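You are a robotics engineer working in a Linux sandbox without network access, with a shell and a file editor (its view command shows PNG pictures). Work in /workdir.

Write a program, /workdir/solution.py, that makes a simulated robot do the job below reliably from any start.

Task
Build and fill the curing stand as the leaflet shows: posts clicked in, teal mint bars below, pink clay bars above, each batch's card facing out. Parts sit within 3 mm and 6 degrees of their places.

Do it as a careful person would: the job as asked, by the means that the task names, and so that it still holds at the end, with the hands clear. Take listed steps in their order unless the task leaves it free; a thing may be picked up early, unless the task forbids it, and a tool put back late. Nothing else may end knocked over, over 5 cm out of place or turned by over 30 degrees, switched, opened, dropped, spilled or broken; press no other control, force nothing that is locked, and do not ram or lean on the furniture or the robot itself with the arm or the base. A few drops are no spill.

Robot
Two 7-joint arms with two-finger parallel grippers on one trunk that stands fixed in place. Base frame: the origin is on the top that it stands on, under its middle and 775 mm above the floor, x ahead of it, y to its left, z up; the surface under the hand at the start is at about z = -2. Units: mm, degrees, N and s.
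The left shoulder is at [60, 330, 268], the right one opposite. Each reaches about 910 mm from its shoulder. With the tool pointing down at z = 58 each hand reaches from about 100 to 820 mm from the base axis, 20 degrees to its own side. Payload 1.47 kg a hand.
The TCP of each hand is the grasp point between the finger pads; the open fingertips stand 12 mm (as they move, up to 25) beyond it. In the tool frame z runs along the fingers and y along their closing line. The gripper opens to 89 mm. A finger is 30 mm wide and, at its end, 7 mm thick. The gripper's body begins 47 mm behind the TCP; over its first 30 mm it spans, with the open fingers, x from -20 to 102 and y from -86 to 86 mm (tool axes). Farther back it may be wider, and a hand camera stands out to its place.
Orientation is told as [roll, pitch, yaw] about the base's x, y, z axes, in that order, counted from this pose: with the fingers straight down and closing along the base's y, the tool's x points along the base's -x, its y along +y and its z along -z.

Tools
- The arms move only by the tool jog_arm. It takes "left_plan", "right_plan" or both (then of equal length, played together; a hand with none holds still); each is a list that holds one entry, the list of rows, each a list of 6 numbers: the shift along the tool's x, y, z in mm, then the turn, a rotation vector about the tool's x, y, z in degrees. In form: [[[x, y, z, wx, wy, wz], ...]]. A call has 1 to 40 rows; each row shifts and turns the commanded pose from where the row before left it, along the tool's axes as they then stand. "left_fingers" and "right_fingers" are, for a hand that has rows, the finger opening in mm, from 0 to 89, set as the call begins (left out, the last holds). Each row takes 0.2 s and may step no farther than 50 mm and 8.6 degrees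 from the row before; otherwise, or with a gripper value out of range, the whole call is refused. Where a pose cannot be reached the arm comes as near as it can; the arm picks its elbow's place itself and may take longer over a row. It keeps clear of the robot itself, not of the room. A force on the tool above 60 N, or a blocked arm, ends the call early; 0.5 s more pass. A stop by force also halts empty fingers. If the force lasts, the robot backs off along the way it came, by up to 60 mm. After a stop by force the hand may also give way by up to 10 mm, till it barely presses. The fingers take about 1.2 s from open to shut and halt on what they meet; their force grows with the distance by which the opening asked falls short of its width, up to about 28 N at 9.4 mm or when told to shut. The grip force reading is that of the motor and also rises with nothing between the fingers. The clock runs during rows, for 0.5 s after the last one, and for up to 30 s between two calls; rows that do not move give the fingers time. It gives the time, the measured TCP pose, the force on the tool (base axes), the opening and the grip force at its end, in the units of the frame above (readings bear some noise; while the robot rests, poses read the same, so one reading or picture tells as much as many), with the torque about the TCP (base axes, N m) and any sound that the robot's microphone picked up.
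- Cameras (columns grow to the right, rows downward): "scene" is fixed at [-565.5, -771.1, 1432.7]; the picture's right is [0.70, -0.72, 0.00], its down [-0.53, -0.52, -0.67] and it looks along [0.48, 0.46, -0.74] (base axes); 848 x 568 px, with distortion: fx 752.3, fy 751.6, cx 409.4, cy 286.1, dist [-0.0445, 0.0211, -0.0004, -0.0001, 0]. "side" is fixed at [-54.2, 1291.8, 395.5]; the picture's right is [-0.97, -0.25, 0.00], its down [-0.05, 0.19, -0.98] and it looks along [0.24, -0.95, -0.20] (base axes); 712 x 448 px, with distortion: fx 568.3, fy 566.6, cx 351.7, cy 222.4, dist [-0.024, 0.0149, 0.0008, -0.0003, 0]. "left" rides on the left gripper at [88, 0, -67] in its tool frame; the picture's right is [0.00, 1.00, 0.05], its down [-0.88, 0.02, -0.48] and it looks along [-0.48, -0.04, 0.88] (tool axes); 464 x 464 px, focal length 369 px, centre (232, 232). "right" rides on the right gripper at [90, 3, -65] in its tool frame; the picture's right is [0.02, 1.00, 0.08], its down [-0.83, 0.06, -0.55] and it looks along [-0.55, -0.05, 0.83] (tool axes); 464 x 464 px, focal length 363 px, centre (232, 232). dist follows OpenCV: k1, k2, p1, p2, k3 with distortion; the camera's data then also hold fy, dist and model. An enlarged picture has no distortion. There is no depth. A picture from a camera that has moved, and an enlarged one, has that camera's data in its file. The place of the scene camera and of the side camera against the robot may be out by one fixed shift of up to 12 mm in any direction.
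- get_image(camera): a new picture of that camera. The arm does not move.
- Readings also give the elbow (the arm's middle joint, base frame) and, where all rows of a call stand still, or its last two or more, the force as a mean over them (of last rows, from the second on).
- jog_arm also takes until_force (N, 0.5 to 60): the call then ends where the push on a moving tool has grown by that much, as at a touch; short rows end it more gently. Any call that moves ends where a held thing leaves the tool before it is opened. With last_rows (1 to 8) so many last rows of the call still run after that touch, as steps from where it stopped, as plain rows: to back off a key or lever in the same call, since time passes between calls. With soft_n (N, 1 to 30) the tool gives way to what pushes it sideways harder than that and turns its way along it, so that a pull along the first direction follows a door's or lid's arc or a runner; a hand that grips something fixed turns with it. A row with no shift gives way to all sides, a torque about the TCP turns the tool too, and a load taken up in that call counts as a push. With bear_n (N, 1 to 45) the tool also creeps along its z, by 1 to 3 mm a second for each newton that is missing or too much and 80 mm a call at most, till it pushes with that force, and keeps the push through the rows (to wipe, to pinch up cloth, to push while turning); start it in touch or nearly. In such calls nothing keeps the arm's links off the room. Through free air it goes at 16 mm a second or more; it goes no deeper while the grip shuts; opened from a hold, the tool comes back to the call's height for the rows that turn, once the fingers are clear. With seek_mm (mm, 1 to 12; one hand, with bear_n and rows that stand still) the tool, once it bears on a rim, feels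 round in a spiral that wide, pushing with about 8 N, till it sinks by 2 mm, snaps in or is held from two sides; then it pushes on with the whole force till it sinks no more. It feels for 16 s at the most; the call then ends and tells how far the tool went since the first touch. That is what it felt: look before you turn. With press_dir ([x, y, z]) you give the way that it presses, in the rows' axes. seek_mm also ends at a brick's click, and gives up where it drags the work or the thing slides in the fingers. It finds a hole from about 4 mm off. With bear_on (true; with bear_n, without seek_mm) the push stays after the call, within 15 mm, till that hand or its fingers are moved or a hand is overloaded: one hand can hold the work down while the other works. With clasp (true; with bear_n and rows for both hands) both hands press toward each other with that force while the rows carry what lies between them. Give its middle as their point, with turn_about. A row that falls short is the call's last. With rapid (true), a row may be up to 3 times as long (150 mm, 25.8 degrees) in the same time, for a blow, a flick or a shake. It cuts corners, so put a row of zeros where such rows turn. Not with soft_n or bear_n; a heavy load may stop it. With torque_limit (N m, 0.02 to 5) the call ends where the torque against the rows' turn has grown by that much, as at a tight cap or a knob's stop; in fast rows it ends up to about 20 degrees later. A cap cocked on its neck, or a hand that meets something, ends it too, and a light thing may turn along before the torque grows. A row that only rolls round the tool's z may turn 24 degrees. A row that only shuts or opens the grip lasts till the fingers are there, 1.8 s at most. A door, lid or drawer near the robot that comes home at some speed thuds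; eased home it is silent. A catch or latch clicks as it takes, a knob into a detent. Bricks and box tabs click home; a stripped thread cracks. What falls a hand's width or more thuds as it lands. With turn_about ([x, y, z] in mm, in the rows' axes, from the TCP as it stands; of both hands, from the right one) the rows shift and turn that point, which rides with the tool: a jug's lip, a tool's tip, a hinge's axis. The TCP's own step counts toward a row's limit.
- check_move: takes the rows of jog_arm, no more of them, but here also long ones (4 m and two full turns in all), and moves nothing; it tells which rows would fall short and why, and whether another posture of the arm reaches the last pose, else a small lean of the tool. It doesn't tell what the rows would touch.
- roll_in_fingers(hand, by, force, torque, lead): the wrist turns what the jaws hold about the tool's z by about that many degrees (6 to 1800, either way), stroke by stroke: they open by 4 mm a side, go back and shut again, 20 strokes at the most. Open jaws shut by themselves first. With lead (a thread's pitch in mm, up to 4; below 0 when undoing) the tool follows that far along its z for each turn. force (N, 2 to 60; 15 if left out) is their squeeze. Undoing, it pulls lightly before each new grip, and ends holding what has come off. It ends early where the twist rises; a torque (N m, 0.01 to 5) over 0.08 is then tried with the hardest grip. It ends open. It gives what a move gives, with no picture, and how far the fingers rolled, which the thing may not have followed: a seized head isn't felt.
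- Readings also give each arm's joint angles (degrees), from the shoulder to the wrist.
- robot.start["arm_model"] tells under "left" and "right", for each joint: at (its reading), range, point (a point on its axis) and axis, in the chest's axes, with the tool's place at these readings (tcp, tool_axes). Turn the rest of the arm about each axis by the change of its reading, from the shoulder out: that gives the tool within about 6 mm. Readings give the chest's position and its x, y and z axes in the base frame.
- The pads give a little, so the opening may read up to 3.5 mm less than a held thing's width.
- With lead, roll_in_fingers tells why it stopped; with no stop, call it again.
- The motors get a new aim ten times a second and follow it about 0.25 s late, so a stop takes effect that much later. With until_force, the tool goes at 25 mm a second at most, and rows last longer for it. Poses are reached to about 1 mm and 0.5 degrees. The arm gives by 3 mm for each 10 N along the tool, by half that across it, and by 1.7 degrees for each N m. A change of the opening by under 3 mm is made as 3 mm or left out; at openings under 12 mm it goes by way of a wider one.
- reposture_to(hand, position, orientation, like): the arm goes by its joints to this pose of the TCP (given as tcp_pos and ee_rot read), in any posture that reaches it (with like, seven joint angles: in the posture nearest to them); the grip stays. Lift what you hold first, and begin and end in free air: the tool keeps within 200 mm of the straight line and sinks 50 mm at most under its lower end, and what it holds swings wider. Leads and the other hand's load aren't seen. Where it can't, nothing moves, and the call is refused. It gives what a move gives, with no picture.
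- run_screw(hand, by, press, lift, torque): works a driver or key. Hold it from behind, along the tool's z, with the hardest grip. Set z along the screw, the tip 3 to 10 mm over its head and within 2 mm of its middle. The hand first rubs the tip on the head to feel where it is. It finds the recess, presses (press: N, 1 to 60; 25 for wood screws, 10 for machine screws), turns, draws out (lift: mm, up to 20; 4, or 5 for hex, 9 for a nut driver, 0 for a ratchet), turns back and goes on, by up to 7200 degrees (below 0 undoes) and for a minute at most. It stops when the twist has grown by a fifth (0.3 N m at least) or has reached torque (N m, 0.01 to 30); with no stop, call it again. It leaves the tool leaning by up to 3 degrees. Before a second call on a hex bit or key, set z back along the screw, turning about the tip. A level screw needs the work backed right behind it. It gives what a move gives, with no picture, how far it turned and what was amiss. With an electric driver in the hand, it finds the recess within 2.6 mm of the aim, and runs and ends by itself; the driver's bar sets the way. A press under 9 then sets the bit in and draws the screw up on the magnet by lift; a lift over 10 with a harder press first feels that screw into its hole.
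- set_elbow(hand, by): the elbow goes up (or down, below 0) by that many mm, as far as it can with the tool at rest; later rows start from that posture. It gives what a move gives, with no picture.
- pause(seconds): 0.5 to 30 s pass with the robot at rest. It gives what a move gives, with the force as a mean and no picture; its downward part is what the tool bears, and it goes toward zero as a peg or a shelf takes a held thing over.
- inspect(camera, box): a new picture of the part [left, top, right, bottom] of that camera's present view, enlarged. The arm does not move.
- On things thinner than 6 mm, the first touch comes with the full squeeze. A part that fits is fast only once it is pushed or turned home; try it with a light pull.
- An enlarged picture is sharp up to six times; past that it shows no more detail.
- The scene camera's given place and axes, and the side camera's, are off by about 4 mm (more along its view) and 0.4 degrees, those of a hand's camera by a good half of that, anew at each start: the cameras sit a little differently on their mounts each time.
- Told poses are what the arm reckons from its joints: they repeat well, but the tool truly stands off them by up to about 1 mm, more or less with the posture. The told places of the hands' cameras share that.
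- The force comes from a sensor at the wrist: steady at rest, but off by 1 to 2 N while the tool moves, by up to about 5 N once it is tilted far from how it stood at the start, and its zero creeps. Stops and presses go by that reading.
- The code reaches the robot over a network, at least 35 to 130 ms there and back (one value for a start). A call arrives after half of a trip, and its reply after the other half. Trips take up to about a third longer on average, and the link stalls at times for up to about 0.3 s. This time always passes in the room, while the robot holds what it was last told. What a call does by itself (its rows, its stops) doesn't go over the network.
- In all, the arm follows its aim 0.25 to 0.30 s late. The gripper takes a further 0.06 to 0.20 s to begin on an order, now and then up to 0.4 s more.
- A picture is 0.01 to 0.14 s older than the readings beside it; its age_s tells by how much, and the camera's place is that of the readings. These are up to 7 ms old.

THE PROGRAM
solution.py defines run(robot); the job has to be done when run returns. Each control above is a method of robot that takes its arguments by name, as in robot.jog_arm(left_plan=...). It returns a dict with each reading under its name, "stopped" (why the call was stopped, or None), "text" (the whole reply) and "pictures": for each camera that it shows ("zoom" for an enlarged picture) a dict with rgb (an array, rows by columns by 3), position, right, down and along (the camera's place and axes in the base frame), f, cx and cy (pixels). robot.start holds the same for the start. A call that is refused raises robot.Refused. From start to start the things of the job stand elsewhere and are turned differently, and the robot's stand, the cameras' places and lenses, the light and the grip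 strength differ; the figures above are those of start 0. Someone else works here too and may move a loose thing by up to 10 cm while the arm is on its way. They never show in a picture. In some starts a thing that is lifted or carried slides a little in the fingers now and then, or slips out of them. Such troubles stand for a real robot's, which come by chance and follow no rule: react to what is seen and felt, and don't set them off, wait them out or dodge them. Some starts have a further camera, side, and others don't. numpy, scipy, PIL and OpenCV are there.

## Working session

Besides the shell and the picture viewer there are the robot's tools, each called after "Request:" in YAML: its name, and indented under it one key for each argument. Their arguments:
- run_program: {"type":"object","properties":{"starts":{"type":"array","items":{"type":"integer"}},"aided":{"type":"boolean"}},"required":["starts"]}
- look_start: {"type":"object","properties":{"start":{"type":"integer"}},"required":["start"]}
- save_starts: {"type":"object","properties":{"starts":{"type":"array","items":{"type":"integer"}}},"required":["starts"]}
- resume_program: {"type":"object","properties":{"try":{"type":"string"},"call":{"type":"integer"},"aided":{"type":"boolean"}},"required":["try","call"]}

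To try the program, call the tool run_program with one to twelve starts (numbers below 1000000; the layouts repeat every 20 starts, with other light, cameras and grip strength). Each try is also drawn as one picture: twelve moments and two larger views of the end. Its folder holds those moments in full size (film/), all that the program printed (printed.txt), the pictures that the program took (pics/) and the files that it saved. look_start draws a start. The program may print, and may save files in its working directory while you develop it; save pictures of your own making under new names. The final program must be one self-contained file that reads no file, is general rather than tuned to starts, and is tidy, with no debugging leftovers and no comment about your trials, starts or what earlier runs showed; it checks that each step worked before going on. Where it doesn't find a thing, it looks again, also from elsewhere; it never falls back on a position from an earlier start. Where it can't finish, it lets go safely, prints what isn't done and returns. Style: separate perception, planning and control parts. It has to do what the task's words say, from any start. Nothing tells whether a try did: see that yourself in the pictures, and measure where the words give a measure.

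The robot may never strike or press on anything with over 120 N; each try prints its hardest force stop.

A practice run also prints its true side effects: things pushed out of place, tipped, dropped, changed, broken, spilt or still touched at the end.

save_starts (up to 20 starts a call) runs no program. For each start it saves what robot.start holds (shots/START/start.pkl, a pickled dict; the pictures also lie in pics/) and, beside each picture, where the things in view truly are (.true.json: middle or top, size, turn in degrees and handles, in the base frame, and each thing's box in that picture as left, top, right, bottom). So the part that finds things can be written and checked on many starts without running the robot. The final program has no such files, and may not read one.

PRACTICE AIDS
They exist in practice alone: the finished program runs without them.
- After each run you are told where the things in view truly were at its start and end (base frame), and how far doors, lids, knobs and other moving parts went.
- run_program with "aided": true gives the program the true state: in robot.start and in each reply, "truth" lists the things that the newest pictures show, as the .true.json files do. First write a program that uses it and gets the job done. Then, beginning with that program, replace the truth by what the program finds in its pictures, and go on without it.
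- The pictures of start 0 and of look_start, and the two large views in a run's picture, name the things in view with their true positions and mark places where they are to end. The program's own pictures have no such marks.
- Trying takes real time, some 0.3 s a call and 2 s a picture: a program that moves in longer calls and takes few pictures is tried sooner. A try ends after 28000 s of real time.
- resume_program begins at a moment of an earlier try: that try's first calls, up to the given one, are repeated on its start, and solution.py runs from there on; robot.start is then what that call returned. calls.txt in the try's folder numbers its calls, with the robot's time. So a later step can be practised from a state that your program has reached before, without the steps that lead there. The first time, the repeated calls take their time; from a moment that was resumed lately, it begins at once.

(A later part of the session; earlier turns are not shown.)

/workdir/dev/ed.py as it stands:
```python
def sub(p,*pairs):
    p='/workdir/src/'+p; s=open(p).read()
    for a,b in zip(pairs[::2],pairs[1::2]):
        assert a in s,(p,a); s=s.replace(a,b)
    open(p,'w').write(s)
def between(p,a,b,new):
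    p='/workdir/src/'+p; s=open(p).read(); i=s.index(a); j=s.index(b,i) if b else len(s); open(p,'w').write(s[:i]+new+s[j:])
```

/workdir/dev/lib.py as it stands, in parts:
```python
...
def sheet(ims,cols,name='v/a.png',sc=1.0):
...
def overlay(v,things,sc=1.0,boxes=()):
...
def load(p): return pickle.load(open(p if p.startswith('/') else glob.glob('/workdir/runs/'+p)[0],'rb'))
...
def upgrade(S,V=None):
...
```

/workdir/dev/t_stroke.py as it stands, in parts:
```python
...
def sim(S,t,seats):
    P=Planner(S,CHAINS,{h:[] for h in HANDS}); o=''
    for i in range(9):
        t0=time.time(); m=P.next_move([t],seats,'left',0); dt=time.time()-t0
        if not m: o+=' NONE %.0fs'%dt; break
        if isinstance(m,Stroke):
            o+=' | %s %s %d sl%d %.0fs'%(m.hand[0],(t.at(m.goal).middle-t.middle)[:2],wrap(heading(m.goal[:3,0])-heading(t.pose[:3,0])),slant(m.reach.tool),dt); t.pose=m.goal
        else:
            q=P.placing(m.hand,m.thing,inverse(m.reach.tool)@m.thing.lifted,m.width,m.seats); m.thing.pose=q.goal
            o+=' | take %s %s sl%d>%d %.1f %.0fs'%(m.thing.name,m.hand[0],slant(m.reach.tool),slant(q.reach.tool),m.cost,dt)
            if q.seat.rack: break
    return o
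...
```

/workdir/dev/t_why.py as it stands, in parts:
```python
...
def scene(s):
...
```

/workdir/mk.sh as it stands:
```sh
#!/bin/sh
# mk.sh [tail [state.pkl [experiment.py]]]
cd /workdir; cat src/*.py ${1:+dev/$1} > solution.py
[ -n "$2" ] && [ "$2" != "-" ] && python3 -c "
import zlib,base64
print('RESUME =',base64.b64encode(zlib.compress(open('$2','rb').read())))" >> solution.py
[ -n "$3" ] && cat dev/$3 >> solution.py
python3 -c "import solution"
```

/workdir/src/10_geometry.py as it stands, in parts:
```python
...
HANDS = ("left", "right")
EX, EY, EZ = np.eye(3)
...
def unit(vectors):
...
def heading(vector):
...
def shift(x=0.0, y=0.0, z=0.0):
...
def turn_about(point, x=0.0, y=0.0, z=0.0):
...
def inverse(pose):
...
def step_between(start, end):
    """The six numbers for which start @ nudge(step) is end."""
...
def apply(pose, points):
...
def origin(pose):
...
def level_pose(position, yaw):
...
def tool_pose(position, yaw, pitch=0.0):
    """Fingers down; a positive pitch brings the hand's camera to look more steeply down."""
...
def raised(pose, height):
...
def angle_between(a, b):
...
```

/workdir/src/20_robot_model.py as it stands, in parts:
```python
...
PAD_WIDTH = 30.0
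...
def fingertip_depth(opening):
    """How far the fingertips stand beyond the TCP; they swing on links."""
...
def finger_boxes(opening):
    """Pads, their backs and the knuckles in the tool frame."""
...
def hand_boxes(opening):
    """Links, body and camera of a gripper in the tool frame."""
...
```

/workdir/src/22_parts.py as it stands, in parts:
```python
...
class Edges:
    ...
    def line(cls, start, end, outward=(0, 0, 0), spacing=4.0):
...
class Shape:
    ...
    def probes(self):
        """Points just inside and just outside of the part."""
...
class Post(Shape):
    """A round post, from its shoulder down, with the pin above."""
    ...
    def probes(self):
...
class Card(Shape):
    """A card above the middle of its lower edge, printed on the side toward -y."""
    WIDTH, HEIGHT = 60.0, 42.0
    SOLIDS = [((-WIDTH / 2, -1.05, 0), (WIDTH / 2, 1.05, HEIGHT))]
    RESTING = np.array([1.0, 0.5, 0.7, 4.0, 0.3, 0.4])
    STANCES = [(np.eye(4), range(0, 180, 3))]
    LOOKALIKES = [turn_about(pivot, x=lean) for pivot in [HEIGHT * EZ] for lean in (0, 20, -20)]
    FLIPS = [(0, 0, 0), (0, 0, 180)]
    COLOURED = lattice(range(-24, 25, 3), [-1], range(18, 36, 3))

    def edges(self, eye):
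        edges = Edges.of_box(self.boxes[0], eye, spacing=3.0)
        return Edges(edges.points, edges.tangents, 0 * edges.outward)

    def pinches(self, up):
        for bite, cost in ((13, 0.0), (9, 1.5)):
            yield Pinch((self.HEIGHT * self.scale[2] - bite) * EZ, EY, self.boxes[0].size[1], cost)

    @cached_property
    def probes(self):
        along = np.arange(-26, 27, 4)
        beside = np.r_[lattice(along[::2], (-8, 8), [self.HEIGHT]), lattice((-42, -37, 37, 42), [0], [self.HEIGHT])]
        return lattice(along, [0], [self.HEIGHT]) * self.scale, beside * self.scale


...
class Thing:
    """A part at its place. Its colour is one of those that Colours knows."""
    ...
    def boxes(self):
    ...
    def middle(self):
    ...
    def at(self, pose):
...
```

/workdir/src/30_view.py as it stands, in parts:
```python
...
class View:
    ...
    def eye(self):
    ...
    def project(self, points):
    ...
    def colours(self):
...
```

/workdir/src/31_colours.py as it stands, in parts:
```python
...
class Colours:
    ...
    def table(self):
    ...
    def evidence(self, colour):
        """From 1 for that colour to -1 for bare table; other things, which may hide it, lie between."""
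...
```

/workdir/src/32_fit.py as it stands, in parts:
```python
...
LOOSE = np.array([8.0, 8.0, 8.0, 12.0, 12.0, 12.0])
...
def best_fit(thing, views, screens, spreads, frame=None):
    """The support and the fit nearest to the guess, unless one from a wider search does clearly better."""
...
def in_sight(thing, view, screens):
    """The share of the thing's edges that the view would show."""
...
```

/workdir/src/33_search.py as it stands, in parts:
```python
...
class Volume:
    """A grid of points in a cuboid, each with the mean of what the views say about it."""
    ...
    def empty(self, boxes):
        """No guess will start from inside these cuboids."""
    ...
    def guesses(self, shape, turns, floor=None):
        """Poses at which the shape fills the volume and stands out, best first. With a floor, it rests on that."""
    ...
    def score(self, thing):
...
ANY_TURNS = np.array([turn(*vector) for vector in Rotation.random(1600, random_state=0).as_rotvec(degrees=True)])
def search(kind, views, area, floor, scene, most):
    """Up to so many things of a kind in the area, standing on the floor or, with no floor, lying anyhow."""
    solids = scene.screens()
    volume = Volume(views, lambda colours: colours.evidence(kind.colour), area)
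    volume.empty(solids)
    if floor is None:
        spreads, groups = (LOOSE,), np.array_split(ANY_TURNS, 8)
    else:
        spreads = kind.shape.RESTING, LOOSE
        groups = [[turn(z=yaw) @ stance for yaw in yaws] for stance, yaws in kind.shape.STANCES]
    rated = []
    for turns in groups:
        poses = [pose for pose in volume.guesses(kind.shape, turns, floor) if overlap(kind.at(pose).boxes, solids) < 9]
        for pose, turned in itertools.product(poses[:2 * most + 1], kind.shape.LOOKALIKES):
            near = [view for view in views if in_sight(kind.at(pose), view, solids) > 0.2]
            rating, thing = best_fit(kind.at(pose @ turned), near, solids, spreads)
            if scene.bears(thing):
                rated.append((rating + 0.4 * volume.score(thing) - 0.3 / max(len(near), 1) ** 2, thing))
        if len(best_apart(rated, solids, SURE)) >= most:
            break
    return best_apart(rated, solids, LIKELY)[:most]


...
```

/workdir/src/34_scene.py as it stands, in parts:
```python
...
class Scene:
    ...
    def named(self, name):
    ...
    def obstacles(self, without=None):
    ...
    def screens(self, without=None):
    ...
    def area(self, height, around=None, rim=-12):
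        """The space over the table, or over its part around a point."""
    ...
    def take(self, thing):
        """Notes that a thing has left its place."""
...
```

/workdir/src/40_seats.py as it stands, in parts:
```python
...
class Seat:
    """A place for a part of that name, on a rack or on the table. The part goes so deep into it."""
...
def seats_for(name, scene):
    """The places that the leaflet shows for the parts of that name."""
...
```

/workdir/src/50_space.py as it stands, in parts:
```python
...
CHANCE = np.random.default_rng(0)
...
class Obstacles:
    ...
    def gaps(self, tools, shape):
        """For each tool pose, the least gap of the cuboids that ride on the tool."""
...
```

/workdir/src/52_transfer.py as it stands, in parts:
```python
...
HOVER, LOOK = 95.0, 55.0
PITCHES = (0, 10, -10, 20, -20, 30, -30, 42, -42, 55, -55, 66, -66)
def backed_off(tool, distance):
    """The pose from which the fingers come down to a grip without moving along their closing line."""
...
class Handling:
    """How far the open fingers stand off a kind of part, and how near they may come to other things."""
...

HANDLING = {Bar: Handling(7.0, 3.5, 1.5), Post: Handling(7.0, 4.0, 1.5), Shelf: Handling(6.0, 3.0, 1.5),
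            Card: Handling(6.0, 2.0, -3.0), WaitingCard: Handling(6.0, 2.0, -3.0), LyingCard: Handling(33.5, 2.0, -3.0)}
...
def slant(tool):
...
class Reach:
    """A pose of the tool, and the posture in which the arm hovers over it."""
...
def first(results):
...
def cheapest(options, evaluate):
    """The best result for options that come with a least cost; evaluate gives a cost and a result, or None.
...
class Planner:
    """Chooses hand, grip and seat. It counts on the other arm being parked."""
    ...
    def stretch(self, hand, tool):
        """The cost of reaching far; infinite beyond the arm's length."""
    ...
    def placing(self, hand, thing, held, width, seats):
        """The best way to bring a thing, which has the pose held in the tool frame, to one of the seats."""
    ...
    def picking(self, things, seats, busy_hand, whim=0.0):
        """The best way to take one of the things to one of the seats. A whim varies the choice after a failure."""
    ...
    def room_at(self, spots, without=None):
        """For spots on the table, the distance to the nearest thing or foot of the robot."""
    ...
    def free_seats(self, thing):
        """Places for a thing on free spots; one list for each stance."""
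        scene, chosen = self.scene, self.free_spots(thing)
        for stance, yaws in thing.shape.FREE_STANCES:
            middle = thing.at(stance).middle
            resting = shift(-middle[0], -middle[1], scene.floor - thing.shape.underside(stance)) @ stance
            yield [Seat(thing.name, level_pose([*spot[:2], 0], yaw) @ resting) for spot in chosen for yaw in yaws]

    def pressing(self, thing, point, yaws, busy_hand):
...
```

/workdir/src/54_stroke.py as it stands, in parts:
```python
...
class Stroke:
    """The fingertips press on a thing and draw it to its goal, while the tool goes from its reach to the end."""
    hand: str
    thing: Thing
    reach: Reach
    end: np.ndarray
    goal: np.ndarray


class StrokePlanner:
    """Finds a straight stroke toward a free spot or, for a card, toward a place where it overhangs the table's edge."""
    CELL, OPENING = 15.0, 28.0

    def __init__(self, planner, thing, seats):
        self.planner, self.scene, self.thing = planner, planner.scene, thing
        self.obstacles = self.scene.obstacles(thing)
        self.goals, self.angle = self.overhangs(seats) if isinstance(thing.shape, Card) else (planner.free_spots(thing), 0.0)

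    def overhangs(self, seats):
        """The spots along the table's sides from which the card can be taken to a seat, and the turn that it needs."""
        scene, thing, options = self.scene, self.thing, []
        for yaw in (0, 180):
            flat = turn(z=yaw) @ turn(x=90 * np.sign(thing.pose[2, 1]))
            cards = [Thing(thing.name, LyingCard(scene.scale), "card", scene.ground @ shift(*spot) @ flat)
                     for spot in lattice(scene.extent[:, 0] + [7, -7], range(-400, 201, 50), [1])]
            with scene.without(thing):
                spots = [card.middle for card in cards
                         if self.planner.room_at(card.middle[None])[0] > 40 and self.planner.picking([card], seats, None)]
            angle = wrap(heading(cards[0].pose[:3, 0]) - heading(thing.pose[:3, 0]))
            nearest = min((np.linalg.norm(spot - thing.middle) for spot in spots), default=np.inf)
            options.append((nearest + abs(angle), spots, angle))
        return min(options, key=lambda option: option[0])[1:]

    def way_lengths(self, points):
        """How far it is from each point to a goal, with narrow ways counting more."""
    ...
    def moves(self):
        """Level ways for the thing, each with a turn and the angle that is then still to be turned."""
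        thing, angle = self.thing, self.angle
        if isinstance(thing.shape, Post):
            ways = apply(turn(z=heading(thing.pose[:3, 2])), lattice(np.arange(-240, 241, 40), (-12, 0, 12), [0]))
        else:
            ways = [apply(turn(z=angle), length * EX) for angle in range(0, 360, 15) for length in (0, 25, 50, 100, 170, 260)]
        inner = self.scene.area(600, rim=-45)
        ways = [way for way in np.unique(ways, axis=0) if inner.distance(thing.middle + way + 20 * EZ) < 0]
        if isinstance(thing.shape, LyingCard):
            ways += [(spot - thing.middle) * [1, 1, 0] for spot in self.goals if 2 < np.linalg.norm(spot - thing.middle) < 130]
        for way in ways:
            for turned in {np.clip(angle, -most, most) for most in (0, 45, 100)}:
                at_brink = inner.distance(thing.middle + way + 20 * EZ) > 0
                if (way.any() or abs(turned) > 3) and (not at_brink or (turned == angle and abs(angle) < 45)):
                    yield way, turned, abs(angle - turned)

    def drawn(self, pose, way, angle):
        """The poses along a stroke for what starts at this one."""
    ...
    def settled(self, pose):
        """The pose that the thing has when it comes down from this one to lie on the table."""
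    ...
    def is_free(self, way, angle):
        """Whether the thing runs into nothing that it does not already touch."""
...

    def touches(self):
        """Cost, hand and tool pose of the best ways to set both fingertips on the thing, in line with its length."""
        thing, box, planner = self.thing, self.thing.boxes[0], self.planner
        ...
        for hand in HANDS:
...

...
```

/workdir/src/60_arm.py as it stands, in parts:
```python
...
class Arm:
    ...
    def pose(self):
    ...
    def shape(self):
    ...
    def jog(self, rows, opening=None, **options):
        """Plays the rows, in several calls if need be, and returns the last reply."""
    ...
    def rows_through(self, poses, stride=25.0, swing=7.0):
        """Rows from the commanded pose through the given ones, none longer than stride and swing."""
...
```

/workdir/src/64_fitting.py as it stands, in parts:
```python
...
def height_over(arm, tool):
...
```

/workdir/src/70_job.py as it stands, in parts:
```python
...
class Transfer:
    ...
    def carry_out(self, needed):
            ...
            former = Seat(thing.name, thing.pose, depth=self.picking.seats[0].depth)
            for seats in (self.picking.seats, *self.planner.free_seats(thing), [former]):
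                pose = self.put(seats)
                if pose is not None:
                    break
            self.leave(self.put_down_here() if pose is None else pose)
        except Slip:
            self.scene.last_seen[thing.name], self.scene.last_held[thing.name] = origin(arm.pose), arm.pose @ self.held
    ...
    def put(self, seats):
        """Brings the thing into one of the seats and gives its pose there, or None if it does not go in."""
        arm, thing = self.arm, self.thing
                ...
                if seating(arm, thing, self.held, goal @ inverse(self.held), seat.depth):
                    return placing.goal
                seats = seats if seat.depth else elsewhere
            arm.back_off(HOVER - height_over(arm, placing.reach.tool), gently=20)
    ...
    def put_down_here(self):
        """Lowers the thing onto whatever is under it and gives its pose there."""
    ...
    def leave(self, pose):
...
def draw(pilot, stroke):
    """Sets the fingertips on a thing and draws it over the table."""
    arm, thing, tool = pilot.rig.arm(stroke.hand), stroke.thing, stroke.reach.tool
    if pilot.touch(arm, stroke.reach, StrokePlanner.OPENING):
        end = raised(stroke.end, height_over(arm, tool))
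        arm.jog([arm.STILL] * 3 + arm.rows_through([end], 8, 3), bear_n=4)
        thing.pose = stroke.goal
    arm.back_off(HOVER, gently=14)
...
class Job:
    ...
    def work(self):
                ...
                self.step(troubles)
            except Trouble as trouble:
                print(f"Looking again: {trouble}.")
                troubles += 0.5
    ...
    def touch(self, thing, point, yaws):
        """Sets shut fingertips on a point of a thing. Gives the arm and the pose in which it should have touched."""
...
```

```bash
cd /workdir && python3 - <<'E'
exec(open('/workdir/dev/ed.py').read())
sub('54_stroke.py', '''    """The fingertips press on a thing and draw it to its goal, while the tool goes from its reach to the end."""
    hand: str
    thing: Thing
''', '''    """The fingertips take a thing along to its goal, while the tool goes from its reach to the end."""
    hand: str
    thing: Thing
    opening: float
''', 'CELL, OPENING = 15.0, 28.0', 'CELL, OPENING, PLAY = 15.0, 28.0, 2.5',
'''        scene, thing, options = self.scene, self.thing, []
''', '''        scene, thing, options = self.scene, self.thing, []
        ys = [*range(-400, 201, 50), apply(inverse(scene.ground), thing.middle)[1]]
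''', "[7, -7], range(-400, 201, 50), [1])]", "[7, -7], ys, [1])]",
"np.linalg.norm(spot - thing.middle) < 130]", "np.linalg.norm(spot - thing.middle) < 200]")
between('54_stroke.py', '    def touches(self):', None, '''    def on_top(self):
        """The opening, and costs and tool poses for setting both fingertips on the thing, in line with its length."""
        thing, box = self.thing, self.thing.boxes[0]
        longest = np.argmax(box.size * (1 - abs(box.pose[2, :3])))
        length, spare = box.pose[:3, longest], (box.size[longest] - self.OPENING) / 2 - 8
        top = thing.middle + np.min(box.size / 2 / np.maximum(abs(box.pose[2, :3]), 0.01)) * EZ
        tips = [(pitch, np.sign(pitch) * PAD_WIDTH / 2) for pitch in PITCHES[:9]]
        tips += itertools.product(PITCHES[:5 if isinstance(thing.shape, Post) else 1], (10, -10))
        return self.OPENING, [(4 * isinstance(thing.shape, Card) + abs(pitch) / 8 + abs(aside) / 20 + abs(along),
                               tool_pose(top + along * spare * length, heading(length) + turned, pitch)
                               @ shift(aside, 0, -fingertip_depth(self.OPENING)))
                              for (pitch, aside), turned, along in itertools.product(tips, (90, -90), (0, 1, -1))]

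    def astride(self, axis):
        """The same for setting the fingertips on the table at both ends of a flat card, with some play."""
        opening, yaw = self.thing.boxes[0].size[axis] + 2 * self.PLAY, heading(self.thing.pose[:3, axis])
        position = [*self.thing.middle[:2], self.scene.floor + fingertip_depth(opening)]
        return opening, [(0.0, tool_pose(position, yaw + turned)) for turned in (90, -90)]

    def touches(self):
        """Cost, hand, tool pose and opening of the best ways to begin a stroke."""
        flat = isinstance(self.thing.shape, LyingCard) and self.thing.middle[2] < self.scene.floor + 4
        for opening, ways in [self.on_top()] + [self.astride(axis) for axis in (0, 2) if flat]:
            tightness = self.planner.tightness([raised(tool, 6) for _, tool in ways], opening, self.obstacles, 0.0)
            ways = sorted(((cost + extra, tool) for (cost, tool), extra in zip(ways, tightness) if np.isfinite(extra)),
                          key=lambda way: way[0])
            for hand in HANDS:
                space = self.planner.space(hand, self.obstacles)
                yield from itertools.islice(((cost, hand, tool, opening) for cost, tool in ways
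                                             if np.isfinite(space.posture([raised(tool, HOVER), tool])[1])), 8)

    def follows(self, tool, opening, way, angle):
        """A card slips under fingertips, and fingers astride it can only turn it or push it along their closing line."""
        if opening == self.OPENING:
            return not isinstance(self.thing.shape, Card) or np.linalg.norm(way) < 60
        return not way.any() or (abs(angle) < 15 and abs(unit(way) @ tool[:3, 1]) > 0.93)

    def best(self, busy_hand, whim):
        thing, planner = self.thing, self.planner
        moves = [move for move in self.moves() if self.is_free(*move[:2])] if self.goals else []
        if not moves:
            return None
        now, *then = self.way_lengths(thing.middle + np.array([np.zeros(3)] + [move[0] for move in moves]))
        gains = [(now - length) / 30 + abs(turned) / 25 + 3 * (length < self.CELL and not rest)
                 for length, (_, turned, rest) in zip(then, moves)]
        options = [(max(gains) - gain + cost + 0.6 * (hand != busy_hand) + whim * CHANCE.random(), (hand, *touch, *move[:2]))
                   for (cost, hand, *touch), (gain, move) in itertools.product(self.touches(), zip(gains, moves))
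                   if gain > 0.3 and self.follows(*touch, *move[:2])]

        def evaluate(least, hand, tool, opening, way, angle):
            # A post rolls sideways under the fingers, and only half as far as they go.
            rolled = (way - way @ thing.pose[:3, 2] * thing.pose[:3, 2]) * [1, 1, 0] * isinstance(thing.shape, Post)
            tools = self.drawn(tool, way + rolled, angle)
            tightness = planner.tightness([raised(pose, 6) for pose in tools], opening, self.obstacles, 0.0).max()
            if not np.isfinite(tightness + planner.stretch(hand, tools[-1])):
                return None
            poses = [raised(tool, HOVER), *tools[::2], raised(tools[-1], HOVER)]
            posture, strain = planner.space(hand, self.obstacles).posture(poses)
            goal = self.settled(self.drawn(thing.pose, way, angle)[-1])
            return least + tightness / 2 + strain, Stroke(hand, thing, opening, Reach(tool, posture, strain), tools[-1], goal)

        return cheapest(options, evaluate)


''')
sub('70_job.py', '''    """Sets the fingertips on a thing and draws it over the table."""
    arm, thing, tool = pilot.rig.arm(stroke.hand), stroke.thing, stroke.reach.tool
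    if pilot.touch(arm, stroke.reach, StrokePlanner.OPENING):
        end = raised(stroke.end, height_over(arm, tool))
        arm.jog([arm.STILL] * 3 + arm.rows_through([end], 8, 3), bear_n=4)
''', '''    """Sets the fingertips on or around a thing and draws it over the table."""
    arm, thing, tool = pilot.rig.arm(stroke.hand), stroke.thing, stroke.reach.tool
    if pilot.touch(arm, stroke.reach, stroke.opening):
        end = raised(stroke.end, height_over(arm, tool))
        beyond = shift(*StrokePlanner.PLAY * unit(origin(stroke.end) - origin(tool))) @ end
        arm.jog([arm.STILL] * 3 + arm.rows_through([beyond, beyond, end], 8, 3), bear_n=3)
''')
s=open('dev/t_stroke.py').read().replace("' | %s %s %d sl%d %.0fs'%(m.hand[0],","' | %s o%d %s %d sl%d %.0fs'%(m.hand[0],m.opening,").replace('range(9)','range(12)'); open('dev/t_stroke.py','w').write(s)
E
time python3 dev/t_stroke.py
```

```text
 | l o28 [-12.   2.] 0 sl9 1s | take post r sl42>42 14.1 1s | take post l sl30>59 14.3 1s
start0/d0124 108  | l o28 [-6. 24.] -8 sl0 4s | l o28 [ 0. 50.] 0 sl0 4s | l o47 [-164.   44.] 0 sl0 5s | l o58 [26. 85.] 0 sl0 4s | take mint card l sl57>0 12.0 0s
start0/d0153 111  | r o28 [ 13. -48.] 0 sl0 5s | r o58 [-26. -97.] 0 sl0 5s | r o47 [-24.  -6.] 0 sl0 5s | r o28 [-34. -43.] 0 sl0 5s | take clay card r sl57>0 14.6 0s
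start13/d0126 12  | take mint card r sl20>10 5.5 0s
start13/d0154 6  | take clay card r sl5>7 2.7 0s
start16/d0135 14  | take post l sl0>0 1.1 2s | take mint card r sl14>0 3.2 0s
start16/d0163 90  | r o28 [ 35. -35.] 0 sl29 5s | r o28 [ 12. -22.] 0 sl42 5s | r o28 [-25. -43.] 0 sl42 4s | r o28 [-43. -25.] 0 sl29 5s | r o28 [-48.  13.] 45 sl19 6s | r o66 [0. 0.] 100 sl0 4s | r o48 [-0.  0.] 34 sl0 4s | r o66 [-43.  25.] 0 sl0 4s | r o48 [-22. -12.] 0 sl0 4s | r o28 [ -6. -24.] 0 sl0 4s | take mint bar r sl0>0 1.9 9s | r o48 [-225. -130.] 0 sl0 4s
start18/d0125 116  | l o28 [25. 43.] 0 sl0 6s | l o65 [-26.  97.] 0 sl0 6s | l o47 [-97.  26.] 0 sl0 6s | l o47 [-186.   34.] 0 sl0 6s | take mint card l sl58>0 11.1 0s
start18/d0154 1  | take clay card r sl0>0 1.1 0s
start3/d0126 29  | take mint card l sl30>0 4.0 0s
start3/d0156 90  | r o62 [  -0. -100.] -2 sl0 4s | r o46 [-251.  -67.] 0 sl0 4s | r o62 [ 27. -61.] 0 sl0 4s | take clay card r sl58>0 12.6 0s
start5/d0126 90  | l o28 [ 0. 50.] -3 sl0 3s | l o60 [  0. 100.] 0 sl0 3s | l o60 [ 0. 50.] 0 sl0 3s | l o43 [-152.   61.] 0 sl0 3s | take mint card l sl57>0 12.3 0s
start5/d0156 110  | l o28 [  0. -50.] 8 sl0 3s | l o60 [  0. -50.] 0 sl0 3s | r o60 [ 13. -48.] 0 sl0 4s | r o43 [ 97. -26.] 0 sl0 3s | r o28 [ 31. -44.] 0 sl0 3s | take clay card r sl57>0 13.7 0s
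start9/d0126 118  | l o28 [-48.  13.] 0 sl0 7s | l o49 [-24.   6.] 0 sl0 6s | l o67 [-44. 164.] 0 sl0 6s | l o49 [179.  75.] 0 sl0 6s | take mint card l sl57>0 11.0 0s
start9/d0156 90  | r o28 [ 12. -22.] -20 sl0 6s | r o67 [   0. -170.] 0 sl0 6s | r o67 [ 20. -86.] 0 sl0 6s | take clay card r sl57>0 11.8 0s
real	4m32.943s
user	4m49.064s
sys	0m0.690s
```

```bash
cd /workdir && grep -n -A22 "TAKE upper shelf" runs/024_start29/printed.txt | cut -c1-220 | head -70; ls runs/024_start29/state* | head -40
```

```text
132:TAKE upper shelf left [ 201. -149.   -7.] w25 slant 0 cost 3.3 call 365 t 619.0 real 586
133-   fit54 approach upper shelf 1 0.90 [-0.4 -0.5  0.5  0.  -0.  -0. ] err [-0.2  0.2  0.2] tilt 0
134-   close upper shelf 0.85 needed 0.78 
135-   fit55 put upper shelf 1 0.76 [  1.9   0.1  -0.3   0.2 -13.1   0. ] err [-0.1  0.3  1. ] tilt 12
136-   touch put_down_here rest [ -0.9   0.4 152.9] F [ 0.4 -0.5 -1.7] w 25.1
137-   fit56 leave upper shelf 1 0.75 [-1.9  0.8 -3.6  0.1 12.9 -0.2] err [ 0.3 -0.1  0.4] tilt 0
138-TAKE clay bar right [ 455. -418.   22.] w73 slant 0 cost 0.9 call 385 t 660.7 real 624
139-   fit57 approach clay bar 1 0.90 [ 0.2 -0.9  0.5  0.  -0.  -0.6] err [ 0.3 -0.3  0.7] tilt 0
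140-   fit58 approach clay bar 1 0.91 [-0.8 -0.1  0.2  0.  -0.1 -0.1] err [ 0.3 -0.7  0.6] tilt 0
141-   close clay bar 0.84 needed 0.79 
142-   fit59 put clay bar 1 0.77 [ 0.   0.   0.4 -0.   1.5 -0. ] err [0.5 0.3 1.7] tilt 0
143-   rack [-0.4  0.1  0.2 -0.   0.   0.2] 0.61
144-   touch touch_down rest [ 0.3 -0.3  5.6] F [ 0.1 -0.1  0.7] w 73.5
145-   seat True [ 0.3 -0.3 -0.6 -0.1  0.1  0. ] F [ 0.1 -0.1  0.7]
146-   fit60 leave clay bar 1 0.76 [ 0.6 -0.6  0.   0.  -0.1 -0.1] err [0.3 0.2 1.1] tilt 0
147-TAKE clay bar right [ 469. -512.   23.] w73 slant 0 cost 0.4 call 402 t 693.2 real 652
148-   fit61 approach clay bar 1 0.95 [ 0.2  0.2  0.1  0.  -0.1  0.1] err [0.3 0.1 0.9] tilt 0
149-   fit62 approach clay card 1 0.89 [ 0.4 -0.   1.3  2.4  0.  -0.3] err [0.3 0.2 1.9] tilt 0
150-   close clay bar 0.87 needed 0.83 
151-   fit63 put clay bar 1 0.77 [-0.8 -0.   0.4  0.3 -1.2 -0.1] err [ 0.2 -0.2  1.9] tilt 0
152-   rack [-0.1  0.6  0.2 -0.   0.   0.1] 0.63
153-   touch touch_down rest [ 0.3 -0.5  6.4] F [ 0.  -0.1  0.7] w 73.5
154-   seat True [ 0.5 -0.3 -1.4  0.1 -0.1 -0.1] F [ 0.  -0.1  0.7]
runs/024_start29/state0093.pkl
runs/024_start29/state0112.pkl
runs/024_start29/state0131.pkl
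runs/024_start29/state0150.pkl
runs/024_start29/state0168.pkl
runs/024_start29/state0185.pkl
runs/024_start29/state0202.pkl
runs/024_start29/state0238.pkl
runs/024_start29/state0264.pkl
runs/024_start29/state0291.pkl
runs/024_start29/state0321.pkl
runs/024_start29/state0365.pkl
runs/024_start29/state0385.pkl
runs/024_start29/state0402.pkl
runs/024_start29/state0419.pkl
runs/024_start29/state0437.pkl
runs/024_start29/state0454.pkl
runs/024_start29/state0470.pkl
runs/024_start29/state0488.pkl
```

```bash
cd /workdir && cat > /tmp/c.py <<'E'
exec(open('/workdir/dev/lib.py').read())
import re
for run in sorted(glob.glob('/workdir/runs/024_*')):
    m=re.search(r'TAKE upper shelf.*call (\d+)',open(run+'/printed.txt').read())
    if not m: continue
    S=upgrade(load(run+'/state%04d.pkl'%int(m.group(1)))['scene'])
    P=Planner(S,CHAINS,{h:[] for h in HANDS}); sh=S.named('upper shelf')[0]; seats=seats_for('upper shelf',S)
    pk=P.picking([sh],seats,'left'); held=inverse(pk.reach.tool)@sh.pose; S.take(sh)
    print(run[-11:],pk.hand,pk.width,origin(inverse(held)),slant(pk.reach.tool))
    for a in (-25,-18,-13,-8,-4,0,4,8,13,18,25):
        h=turn_about(np.array([0,0,14.]),y=a)@held
        tool=seats[0].pose@inverse(h); ob=S.obstacles()
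        pl=P.placing(pk.hand,sh,h,pk.width,seats)
        print('   ',a,pl and round(pl.reach.cost,1),'gap f %.1f h %.1f'%(ob.gaps(tool,finger_boxes(pk.width+6))[0],ob.gaps(tool,hand_boxes(pk.width+6))[0]),'post %.1f %.1f'%(P.space(pk.hand,ob).posture([backed_off(tool,HOVER),tool])[1],P.space(pk.hand,ob).posture([backed_off(tool,40),tool])[1]),'stretch %.1f'%P.stretch(pk.hand,tool)) if '29' in run else print(pl and round(pl.reach.cost,1),end=' ')
    print()
E
python3 /tmp/c.py
```

```text
024_start21 left 24.633478798059947 [-0.03 30.79 28.92] 0.03716559340588797
1.8 1.4 1.1 0.8 0.6 0.3 0.6 0.9 1.3 1.7 2.5 
024_start24 left 20.79179656448192 [ 0.01 25.99 28.99] 0.057207536518761024
1.7 1.2 0.9 0.5 0.3 0.0 0.3 0.5 0.9 1.2 3.3 
024_start25 right 36.84344218849193 [  0.01 -35.    28.24] 0.1783625190013716
2.2 1.8 1.5 1.3 1.0 0.8 1.1 1.4 1.8 7.6 None 
024_start28 left 25.015926748605622 [ 0.03 31.27 28.91] 0.07092431977746479
2.3 1.7 1.4 1.0 0.7 0.4 0.6 0.8 1.1 1.4 1.9 
024_start29 left 25.180437369049116 [ 0.03 31.48 28.9 ] 0.08221526482883262
    -25 2.5 gap f 30.0 h 30.0 post 0.0 0.0 stretch 0.8
    -18 2.1 gap f 30.0 h 30.0 post 0.0 0.0 stretch 0.9
    -13 1.8 gap f 30.0 h 30.0 post 0.0 0.0 stretch 1.0
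    -8 1.5 gap f 30.0 h 30.0 post 0.0 0.0 stretch 1.0
    -4 1.3 gap f 30.0 h 30.0 post 0.0 0.0 stretch 1.0
    0 1.1 gap f 30.0 h 30.0 post 0.0 0.0 stretch 1.1
    4 1.4 gap f 30.0 h 30.0 post 0.0 0.0 stretch 1.1
    8 None gap f 30.0 h 30.0 post inf 0.0 stretch 1.2
    13 None gap f 30.0 h 30.0 post inf inf stretch 1.2
    18 None gap f 30.0 h 30.0 post inf inf stretch 1.3
    25 None gap f 30.0 h 23.2 post inf inf stretch 1.4

024_start33 right 23.255464935610675 [ 0.07 29.07 28.95] 0.13330745983224818
2.2 1.7 1.3 1.0 0.7 0.4 0.7 0.9 1.3 1.6 3.1 
```

```bash
cd /workdir && python3 - <<'E'
exec(open('/workdir/dev/ed.py').read())
sub('22_parts.py', '''    STANCES = [(np.eye(4), range(0, 180, 3))]

    def edges(self, eye):
        holes''', '''    STANCES = [(np.eye(4), range(0, 180, 3))]
    FREE_STANCES = [(np.eye(4), range(0, 360, 30))]

    def edges(self, eye):
        holes''')
sub('52_transfer.py', '''            yield [Seat(thing.name, level_pose([*spot[:2], 0], yaw) @ resting) for spot in chosen for yaw in yaws]
''', '''            poses = [level_pose([*spot[:2], 0], yaw) @ resting for spot in chosen for yaw in yaws]
            yield [Seat(thing.name, pose) for pose in poses if self.room_at(apply(pose, thing.shape.probes[1])).min() > 10]
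''')
sub('70_job.py', '''            for seats in (self.picking.seats, *self.planner.free_seats(thing), [former]):
                pose = self.put(seats)
                if pose is not None:
                    break
            self.leave(self.put_down_here() if pose is None else pose)
''', '''            placing = None
            with suppress(arm.rig.robot.Refused):
                placing = first(map(self.put, itertools.chain([self.picking.seats], self.planner.free_seats(thing), [[former]])))
            self.leave(placing.goal if placing else self.put_down_here())
''', '''and gives its pose there, or None if it does not go in.''', '''and gives the placing, or None if it does not go in.''',
'''                    return placing.goal
''', '''                    return placing
''', '''            except Trouble as trouble:
                print(f"Looking''', '''            except (Trouble, self.rig.robot.Refused) as trouble:
                print(f"Looking''', '''    except Trouble as trouble:
        print(f"Stopping''', '''    except (Trouble, robot.Refused) as trouble:
        print(f"Stopping''')
E
cat > /tmp/c.py <<'E'
exec(open('/workdir/dev/lib.py').read())
import re
for run in sorted(glob.glob('/workdir/runs/024_*')):
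    m=re.search(r'TAKE upper shelf.*call (\d+)',open(run+'/printed.txt').read())
    if not m: continue
    S=upgrade(load(run+'/state%04d.pkl'%int(m.group(1)))['scene'])
    P=Planner(S,CHAINS,{h:[] for h in HANDS}); sh=S.named('upper shelf')[0]; seats=seats_for('upper shelf',S)
    pk=P.picking([sh],seats,'left'); held=inverse(pk.reach.tool)@sh.pose; S.take(sh)
    fs=list(P.free_seats(sh))[0]; print(run[-11:],len(fs),end=': ')
    for a in (-25,-13,13,25):
        h=turn_about(np.array([0,0,14.]),y=a)@held
        pl=P.placing(pk.hand,sh,h,pk.width,fs); print(pl and (round(pl.reach.cost,1),origin(pl.goal).round(),round(heading(pl.goal[:3,0]))),end=' ')
    print()
E
python3 /tmp/c.py; cat dev/t_posts.py; ls runs/034_start5/*.pkl | grep -v "/f" | xargs -n1 basename | tr '\n' ' '
```

```text
024_start21 9: None None None None 
024_start24 24: None None None None 
024_start25 22: None None None None 
024_start28 22: None None None None 
024_start29 21: None None None None 
024_start33 35: None None None None 
exec(open('/workdir/dev/lib.py').read())
if sys.argv[1]=='new':
    def brown(self):
        warm = ramp(self.red, 0.08, 0.18) * ramp(self.yellow - 0.3 * self.red, -0.02, 0.06)
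        return warm * np.interp(self.light + 1.5 * self.yellow, [0.15, 0.6, 0.85], [1, 0.65, 0]).astype(np.float32)
    Colours.brown=cached_property(brown); Colours.brown.__set_name__(Colours,'brown')
out=[]
true=np.array([456.,416,19])
for f in ['/workdir/runs/025_start5/d0209.pkl']+sorted(glob.glob('/workdir/runs/034_start5/s[0-9]*.pkl'))[:40]:
    S,V,p=load(f)[:3]; upgrade(S)
    if 'post' not in S.missing() or (p is not None and np.linalg.norm((p-true)[:2])>150) or (p is None and len([o for o in out if o[0]=='S'])>3): continue
    S.missing=lambda S=S:{'post':1} if len(S.named('post'))<4 else {}
    n=len(S.things); S.find_missing(V,p); S.find_missing(V,p,True)
    out.append(('S' if p is None else 'a')+''.join('%.0f/%.2f'%(np.linalg.norm(apply(t.pose,[0,0,-38])-true),support(t,V,S.screens(t))) for t in S.things[n:]))
print(out)
R=[]
for f in sorted(glob.glob('/workdir/runs/024_*/f*.pkl')):
    views,t,sc,a=load(f)
    if t.name!='post': continue
    if a[0] is None: g=fit_in_hand(t,views[0],sc,a[1]); r=support(g,views,sc)
    else: r,g=best_fit(t,views,sc,*a)
    R.append(np.r_[r,g.position,apply(g.pose,[0,0,-100]),a[0] is None])
np.save('/tmp/posts_%s.npy'%sys.argv[1],R)
log.pkl s004.pkl s023.pkl s027.pkl s046.pkl s050.pkl s069.pkl s073.pkl s092.pkl s096.pkl s115.pkl s120.pkl s139.pkl s142.pkl s161.pkl s164.pkl s183.pkl s187.pkl s206.pkl s210.pkl s228.pkl s234.pkl s253.pkl s270.pkl s289.pkl s295.pkl s313.pkl s319.pkl s338.pkl s344.pkl s363.pkl s372.pkl s391.pkl s396.pkl s415.pkl s420.pkl s439.pkl s444.pkl s456.pkl s463.pkl s471.pkl s474.pkl s476.pkl s478.pkl s487.pkl s493.pkl state0211.pkl state0268.pkl state0326.pkl state0384.pkl state0441.pkl state0497.pkl state0554.pkl state0609.pkl state0663.pkl state0715.pkl state0785.pkl state0893.pkl state0917.pkl state0941.pkl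 state0971.pkl state1017.pkl state1067.pkl state1114.pkl state1168.pkl state1172.pkl state1221.pkl state1271.pkl state1320.pkl state1385.pkl state1395.pkl state1432.pkl state1440.pkl state1466.pkl state1486.pkl state1510.pkl state1534.pkl state1543.pkl state1566.pkl state1582.pkl 
```

```bash
cd /workdir && python3 - <<'E'
exec(open('/workdir/dev/ed.py').read())
sub('52_transfer.py','Shelf: Handling(6.0, 3.0, 1.5)','Shelf: Handling(6.0, 3.0, -3.0)')
E
python3 /tmp/c.py; cat > /tmp/d.py <<'E'
exec(open('/workdir/dev/lib.py').read())
good=load('034_start5/f446.pkl')[1]
for f in ['025_start5/d0209.pkl','034_start5/s004.pkl','034_start5/s027.pkl','034_start5/s050.pkl']:
    S,V,p=load(f)[:3]; upgrade(S); solids=S.screens()
    if p is None or np.linalg.norm((p-good.middle)[:2])>200: continue
    kind=Thing('post',Post(S.scale),'brown')
    vol=Volume(V,lambda c:c.evidence('brown'),S.area(260,p)); vol.empty(solids)
    near=[v for v in V if in_sight(good,v,solids)>.2]
    r,g=best_fit(good,near,solids,(LOOSE,))
    print(f,len(V),len(near),'true: r %.2f vol %.2f'%(r,vol.score(g)),[vol.at(apply(g.pose,q)).mean().round(2) for q in g.shape.probes], step_between(good.pose,g.pose))
    for turns in np.array_split(ANY_TURNS,8)[:3]:
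        for pose in vol.guesses(kind.shape,turns,None)[:4]:
            t=kind.at(pose); r,h=best_fit(t,near,solids,(LOOSE,))
            print('    d %.0f ang %.0f vol %.2f -> r %.2f d %.0f ang %.0f vol %.2f'%(np.linalg.norm(t.middle-good.middle),angle_between(pose[:3,2],good.pose[:3,2]),vol.score(t),r,np.linalg.norm(h.middle-good.middle),angle_between(h.pose[:3,2],good.pose[:3,2]),vol.score(h)))
    if 'd0209' in f:
        ims=[]
        for v in V[:4]:
            c=v.project(good.middle[None])[0].astype(int); im=overlay(v,[g],3.0); a=np.clip(c*3-200,0,464*3-400)
            ims.append(im[a[1]:a[1]+400,a[0]:a[0]+400])
        for v in V[:4]:
            c=v.project(good.middle[None])[0].astype(int); im=cv2.resize((v.colours.brown*255).astype(np.uint8),None,fx=3,fy=3); a=np.clip(c*3-200,0,464*3-400)
            ims.append(im[a[1]:a[1]+400,a[0]:a[0]+400])
        sheet(ims,min(4,len(V)))
E
python3 /tmp/d.py
```

```text
024_start21 9: (np.float64(4.3), array([223.,  69.,  -8.]), 60) (np.float64(2.9), array([223.,  69.,  -8.]), 60) (np.float64(3.0), array([138.,  11.,  -8.]), -90) (np.float64(4.4), array([138.,  11.,  -8.]), -90) 
024_start24 24: (np.float64(4.3), array([217.,  55.,  -2.]), 60) (np.float64(2.9), array([217.,  55.,  -2.]), 60) (np.float64(3.0), array([172.,  81.,  -2.]), -120) (np.float64(4.4), array([172.,  81.,  -2.]), -120) 
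024_start25 22: (np.float64(4.5), array([196.,  51.,  -0.]), -30) (np.float64(3.1), array([196.,  51.,  -0.]), -30) (np.float64(3.1), array([182.,  75.,  -0.]), -90) (np.float64(4.6), array([204.,  -1.,  -0.]), -90) 
024_start28 22: (np.float64(4.3), array([221.,  57.,  -9.]), -120) (np.float64(3.0), array([221.,  57.,  -9.]), -120) (np.float64(2.9), array([279.,  41.,  -9.]), 90) (np.float64(4.3), array([279.,  41.,  -9.]), 90) 
024_start29 21: (np.float64(4.3), array([196., -51.,  -6.]), -150) (np.float64(3.0), array([196., -51.,  -6.]), -150) (np.float64(3.0), array([196., -51.,  -6.]), -150) (np.float64(4.4), array([311., -63.,  -6.]), 60) 
024_start33 35: (np.float64(4.3), array([ 387., -195.,   -5.]), 120) (np.float64(3.0), array([ 387., -195.,   -5.]), 120) (np.float64(2.9), array([ 387., -195.,   -5.]), 120) (np.float64(4.3), array([ 387., -195.,   -5.]), 120) 
025_start5/d0209.pkl 4 4 true: r 0.54 vol 0.88 [np.float32(0.95), np.float32(0.11)] [-0.62 -0.59 -0.03  0.68  0.1   0.37]
    d 278 ang 67 vol 1.11 -> r 0.45 d 278 ang 68 vol 0.88
    d 285 ang 114 vol 1.01 -> r 0.17 d 286 ang 118 vol 0.89
    d 20 ang 159 vol 0.98 -> r 0.36 d 20 ang 162 vol 0.89
    d 299 ang 127 vol 0.96 -> r 0.70 d 299 ang 132 vol 0.93
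    d 281 ang 115 vol 1.22 -> r 0.39 d 278 ang 114 vol 0.45
    d 285 ang 111 vol 1.12 -> r 0.47 d 290 ang 112 vol 0.42
    d 290 ang 113 vol 1.07 -> r 0.43 d 293 ang 114 vol 0.41
    d 275 ang 71 vol 0.96 -> r 0.54 d 276 ang 69 vol 0.93
    d 304 ang 50 vol 1.07 -> r 0.76 d 307 ang 49 vol 0.86
    d 304 ang 142 vol 1.06 -> r 0.80 d 307 ang 144 vol 0.91
    d 282 ang 113 vol 1.04 -> r 0.42 d 279 ang 113 vol 0.39
    d 311 ang 70 vol 1.01 -> r 0.38 d 297 ang 66 vol 0.56
034_start5/s004.pkl 4 4 true: r 0.52 vol 0.87 [np.float32(0.92), np.float32(0.1)] [-0.05 -0.15 -0.18  0.36  0.43  0.08]
    d 307 ang 30 vol 1.06 -> r 0.51 d 315 ang 30 vol 0.74
    d 303 ang 33 vol 1.03 -> r 0.69 d 301 ang 33 vol 0.89
    d 297 ang 127 vol 0.94 -> r 0.73 d 298 ang 130 vol 0.94
    d 18 ang 153 vol 0.92 -> r 0.43 d 12 ang 162 vol 0.75
    d 270 ang 120 vol 1.02 -> r 0.27 d 271 ang 119 vol 0.20
    d 65 ang 77 vol 0.94 -> r 0.81 d 71 ang 77 vol 0.95
    d 80 ang 77 vol 0.93 -> r 0.81 d 71 ang 77 vol 0.95
    d 24 ang 157 vol 0.93 -> r 0.30 d 21 ang 158 vol 0.88
    d 298 ang 142 vol 1.08 -> r 0.66 d 299 ang 143 vol 0.88
    d 296 ang 142 vol 1.01 -> r 0.66 d 298 ang 140 vol 0.78
    d 296 ang 142 vol 0.97 -> r 0.49 d 297 ang 139 vol 0.78
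    d 301 ang 50 vol 0.96 -> r 0.62 d 301 ang 52 vol 0.87
```

View /workdir/v/a.png

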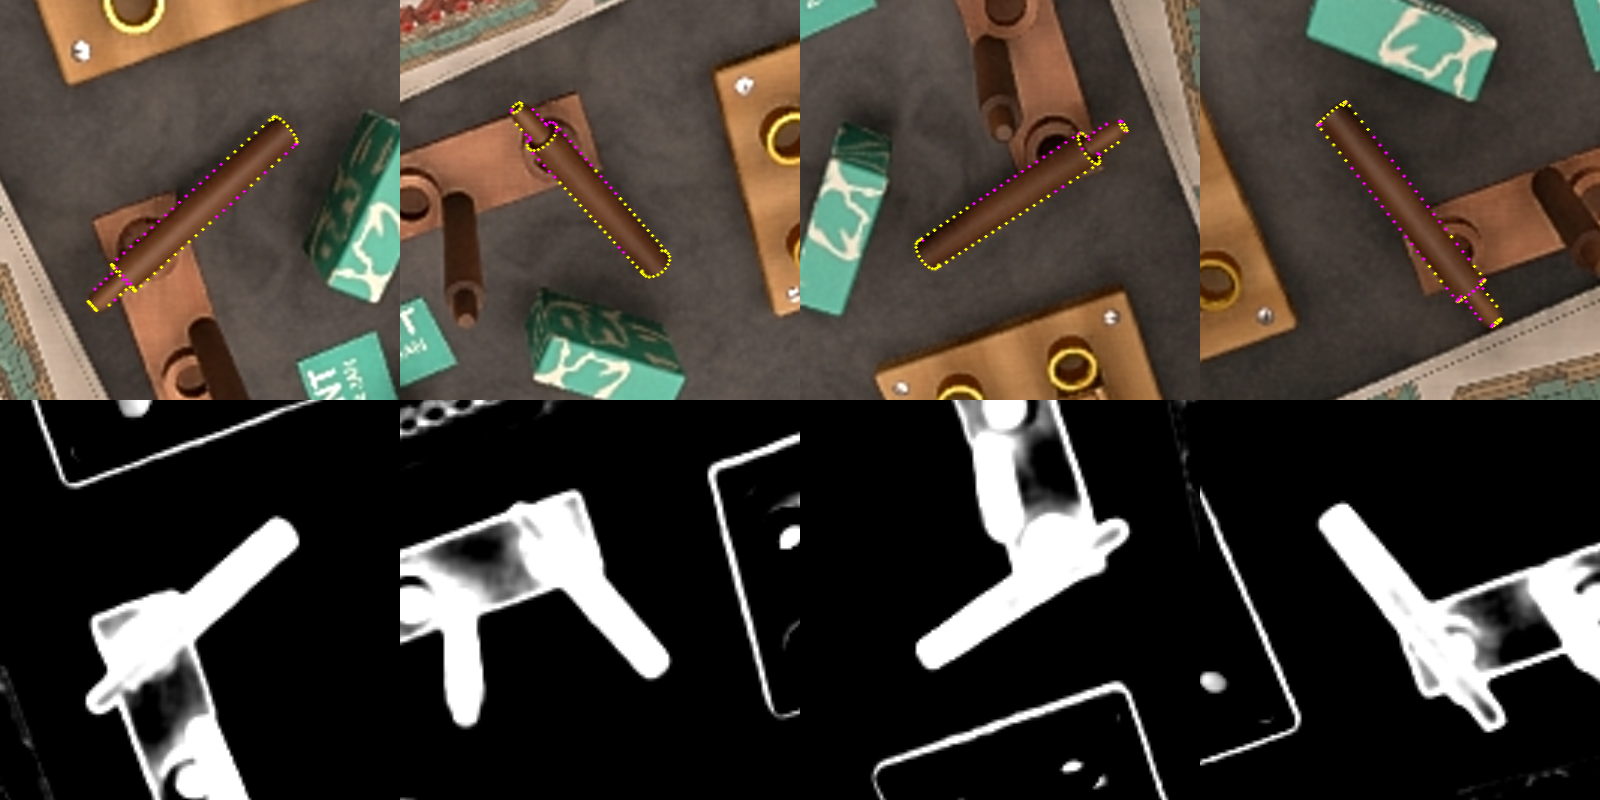

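```bash
cd /workdir && python3 - <<'E'
exec(open('/workdir/dev/ed.py').read())
sub('33_search.py','''        for pose, turned in itertools.product(poses[:2 * most + 1], kind.shape.LOOKALIKES):
            near = [view for view in views if in_sight(kind.at(pose), view, solids) > 0.2]
''','''        sighted = [(pose, [view for view in views if in_sight(kind.at(pose), view, solids) > 0.2]) for pose in poses[:20]]
        sighted.sort(key=lambda entry: len(entry[1]) < 2)
        for (pose, near), turned in itertools.product(sighted[:2 * most + 1], kind.shape.LOOKALIKES):
''')
s=open('dev/t_posts.py').read(); s=s[:s.index('R=[]')]; open('dev/t_posts.py','w').write(s)
E
(time python3 dev/t_posts.py old) > /tmp/o1 2>&1 & (cat dev/t_surveys.py; time python3 dev/t_surveys.py 0) > /tmp/o2 2>&1; wait; cat /tmp/o1 /tmp/o2
```

```text
['a70/0.801/0.53', 'a70/0.811/0.52', 'S', 'S', 'S', 'S', 'a', 'a1/0.50', 'a1/0.48', 'a1/0.52']

real	0m57.583s
user	0m52.666s
sys	0m0.523s
exec(open('/workdir/dev/lib.py').read())
fs={int(f.split('start')[1].split('/')[0]):f for f in sorted(glob.glob('/workdir/runs/*/survey.pkl'))}
part=int(sys.argv[1])
for i,(s,f) in enumerate(sorted(fs.items())):
    if i%2!=part: continue
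    try: S,V,a=load(f)
    except Exception as e: print(s,'load',e); continue
    upgrade(S); S.last_held={}; t0=time.time(); S.find_missing(V); m=S.missing(); S.find_missing(V,tumbled=True)
    print(s,f[14:28],m,S.missing(),'%.0fs'%(time.time()-t0), 'min support %.2f'%min(support(t,V,S.screens(t)) for t in S.things),flush=True)
0 025_start0/sur {} {} 24s min support 0.73
3 025_start3/sur {} {} 21s min support 0.75
5 025_start5/sur {} {} 22s min support 0.70
7 020_start7/sur {} {} 17s min support 0.72
10 018_start10/su {} {} 19s min support 0.75
12 018_start12/su {} {} 15s min support 0.79
14 020_start14/su {} {} 19s min support 0.76
16 025_start16/su {} {} 19s min support 0.66
18 025_start18/su {} {} 23s min support 0.58
20 024_start20/su {} {} 20s min support 0.70
24 024_start24/su {} {} 17s min support 0.77
28 024_start28/su {} {} 21s min support 0.81
33 024_start33/su {} {} 18s min support 0.71

real	4m19.564s
user	5m19.640s
sys	0m4.136s
```

```bash
cd /workdir && ./mk.sh tail_log.py runs/025_start5/state0209.pkl
```

```text
(no output)
```

Request:
resume_program:
  try: "025_start5"
  call: 209
  aided: true

```text
start 5: the program ran to its end; ended at 1938 s after 808 calls; force stops 0; side effects: none; picture: runs/036_start5/film.png
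truly, at the start (base frame, mm): upper shelf middle [272.0, 179.0, 9.0], turned -96.0 degrees; mint soap bar middle [156.0, 190.0, 25.0], turned 142.0 degrees; mint soap bar middle [561.0, 589.0, 25.0], turned 13.0 degrees; mint soap bar middle [264.0, -59.0, 25.0], turned -109.0 degrees; mint soap bar middle [384.0, 437.0, 25.0], turned 138.0 degrees; mint soap bar middle [361.0, -120.0, 25.0], turned 89.0 degrees; mint soap bar middle [101.0, -28.0, 25.0], turned -54.0 degrees; mint card middle [440.0, 574.0, 23.0], turned -92.0 degrees; clay soap bar middle [193.0, 386.0, 25.0], turned 73.0 degrees; clay soap bar middle [340.0, 683.0, 25.0], turned -58.0 degrees; clay soap bar middle [356.0, 555.0, 25.0], turned -116.0 degrees; clay soap bar middle [318.0, -243.0, 25.0], turned -114.0 degrees; clay soap bar middle [122.0, -106.0, 25.0], turned 23.0 degrees; clay soap bar middle [211.0, -289.0, 25.0], turned 157.0 degrees; clay card middle [408.0, -192.0, 23.0], turned -92.0 degrees; shelf post middle [477.0, 425.0, 58.0], turned -92.0 degrees
truly, at the end (base frame, mm): upper shelf middle [407.0, 193.0, 114.0], turned -92.0 degrees; mint soap bar middle [412.0, 131.0, 49.0], turned -93.0 degrees; mint soap bar middle [416.0, 253.0, 49.0], turned -92.0 degrees; mint soap bar middle [410.0, 91.0, 49.0], turned -92.0 degrees; mint soap bar middle [418.0, 294.0, 49.0], turned -92.0 degrees; mint soap bar middle [414.0, 172.0, 49.0], turned -92.0 degrees; mint soap bar middle [415.0, 212.0, 49.0], turned 87.0 degrees; mint card middle [368.0, 194.0, 36.0], turned -92.0 degrees; clay soap bar middle [415.0, 213.0, 141.0], turned 88.0 degrees; clay soap bar middle [417.0, 254.0, 141.0], turned -92.0 degrees; clay soap bar middle [419.0, 294.0, 141.0], turned 88.0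 degrees; clay soap bar middle [410.0, 92.0, 141.0], turned 88.0 degrees; clay soap bar middle [414.0, 172.0, 141.0], turned 88.0 degrees; clay soap bar middle [412.0, 132.0, 141.0], turned 87.0 degrees; clay card middle [368.0, 194.0, 128.0], turned -93.0 degrees; shelf post middle [392.0, 331.0, 67.0], turned -128.0 degrees
```

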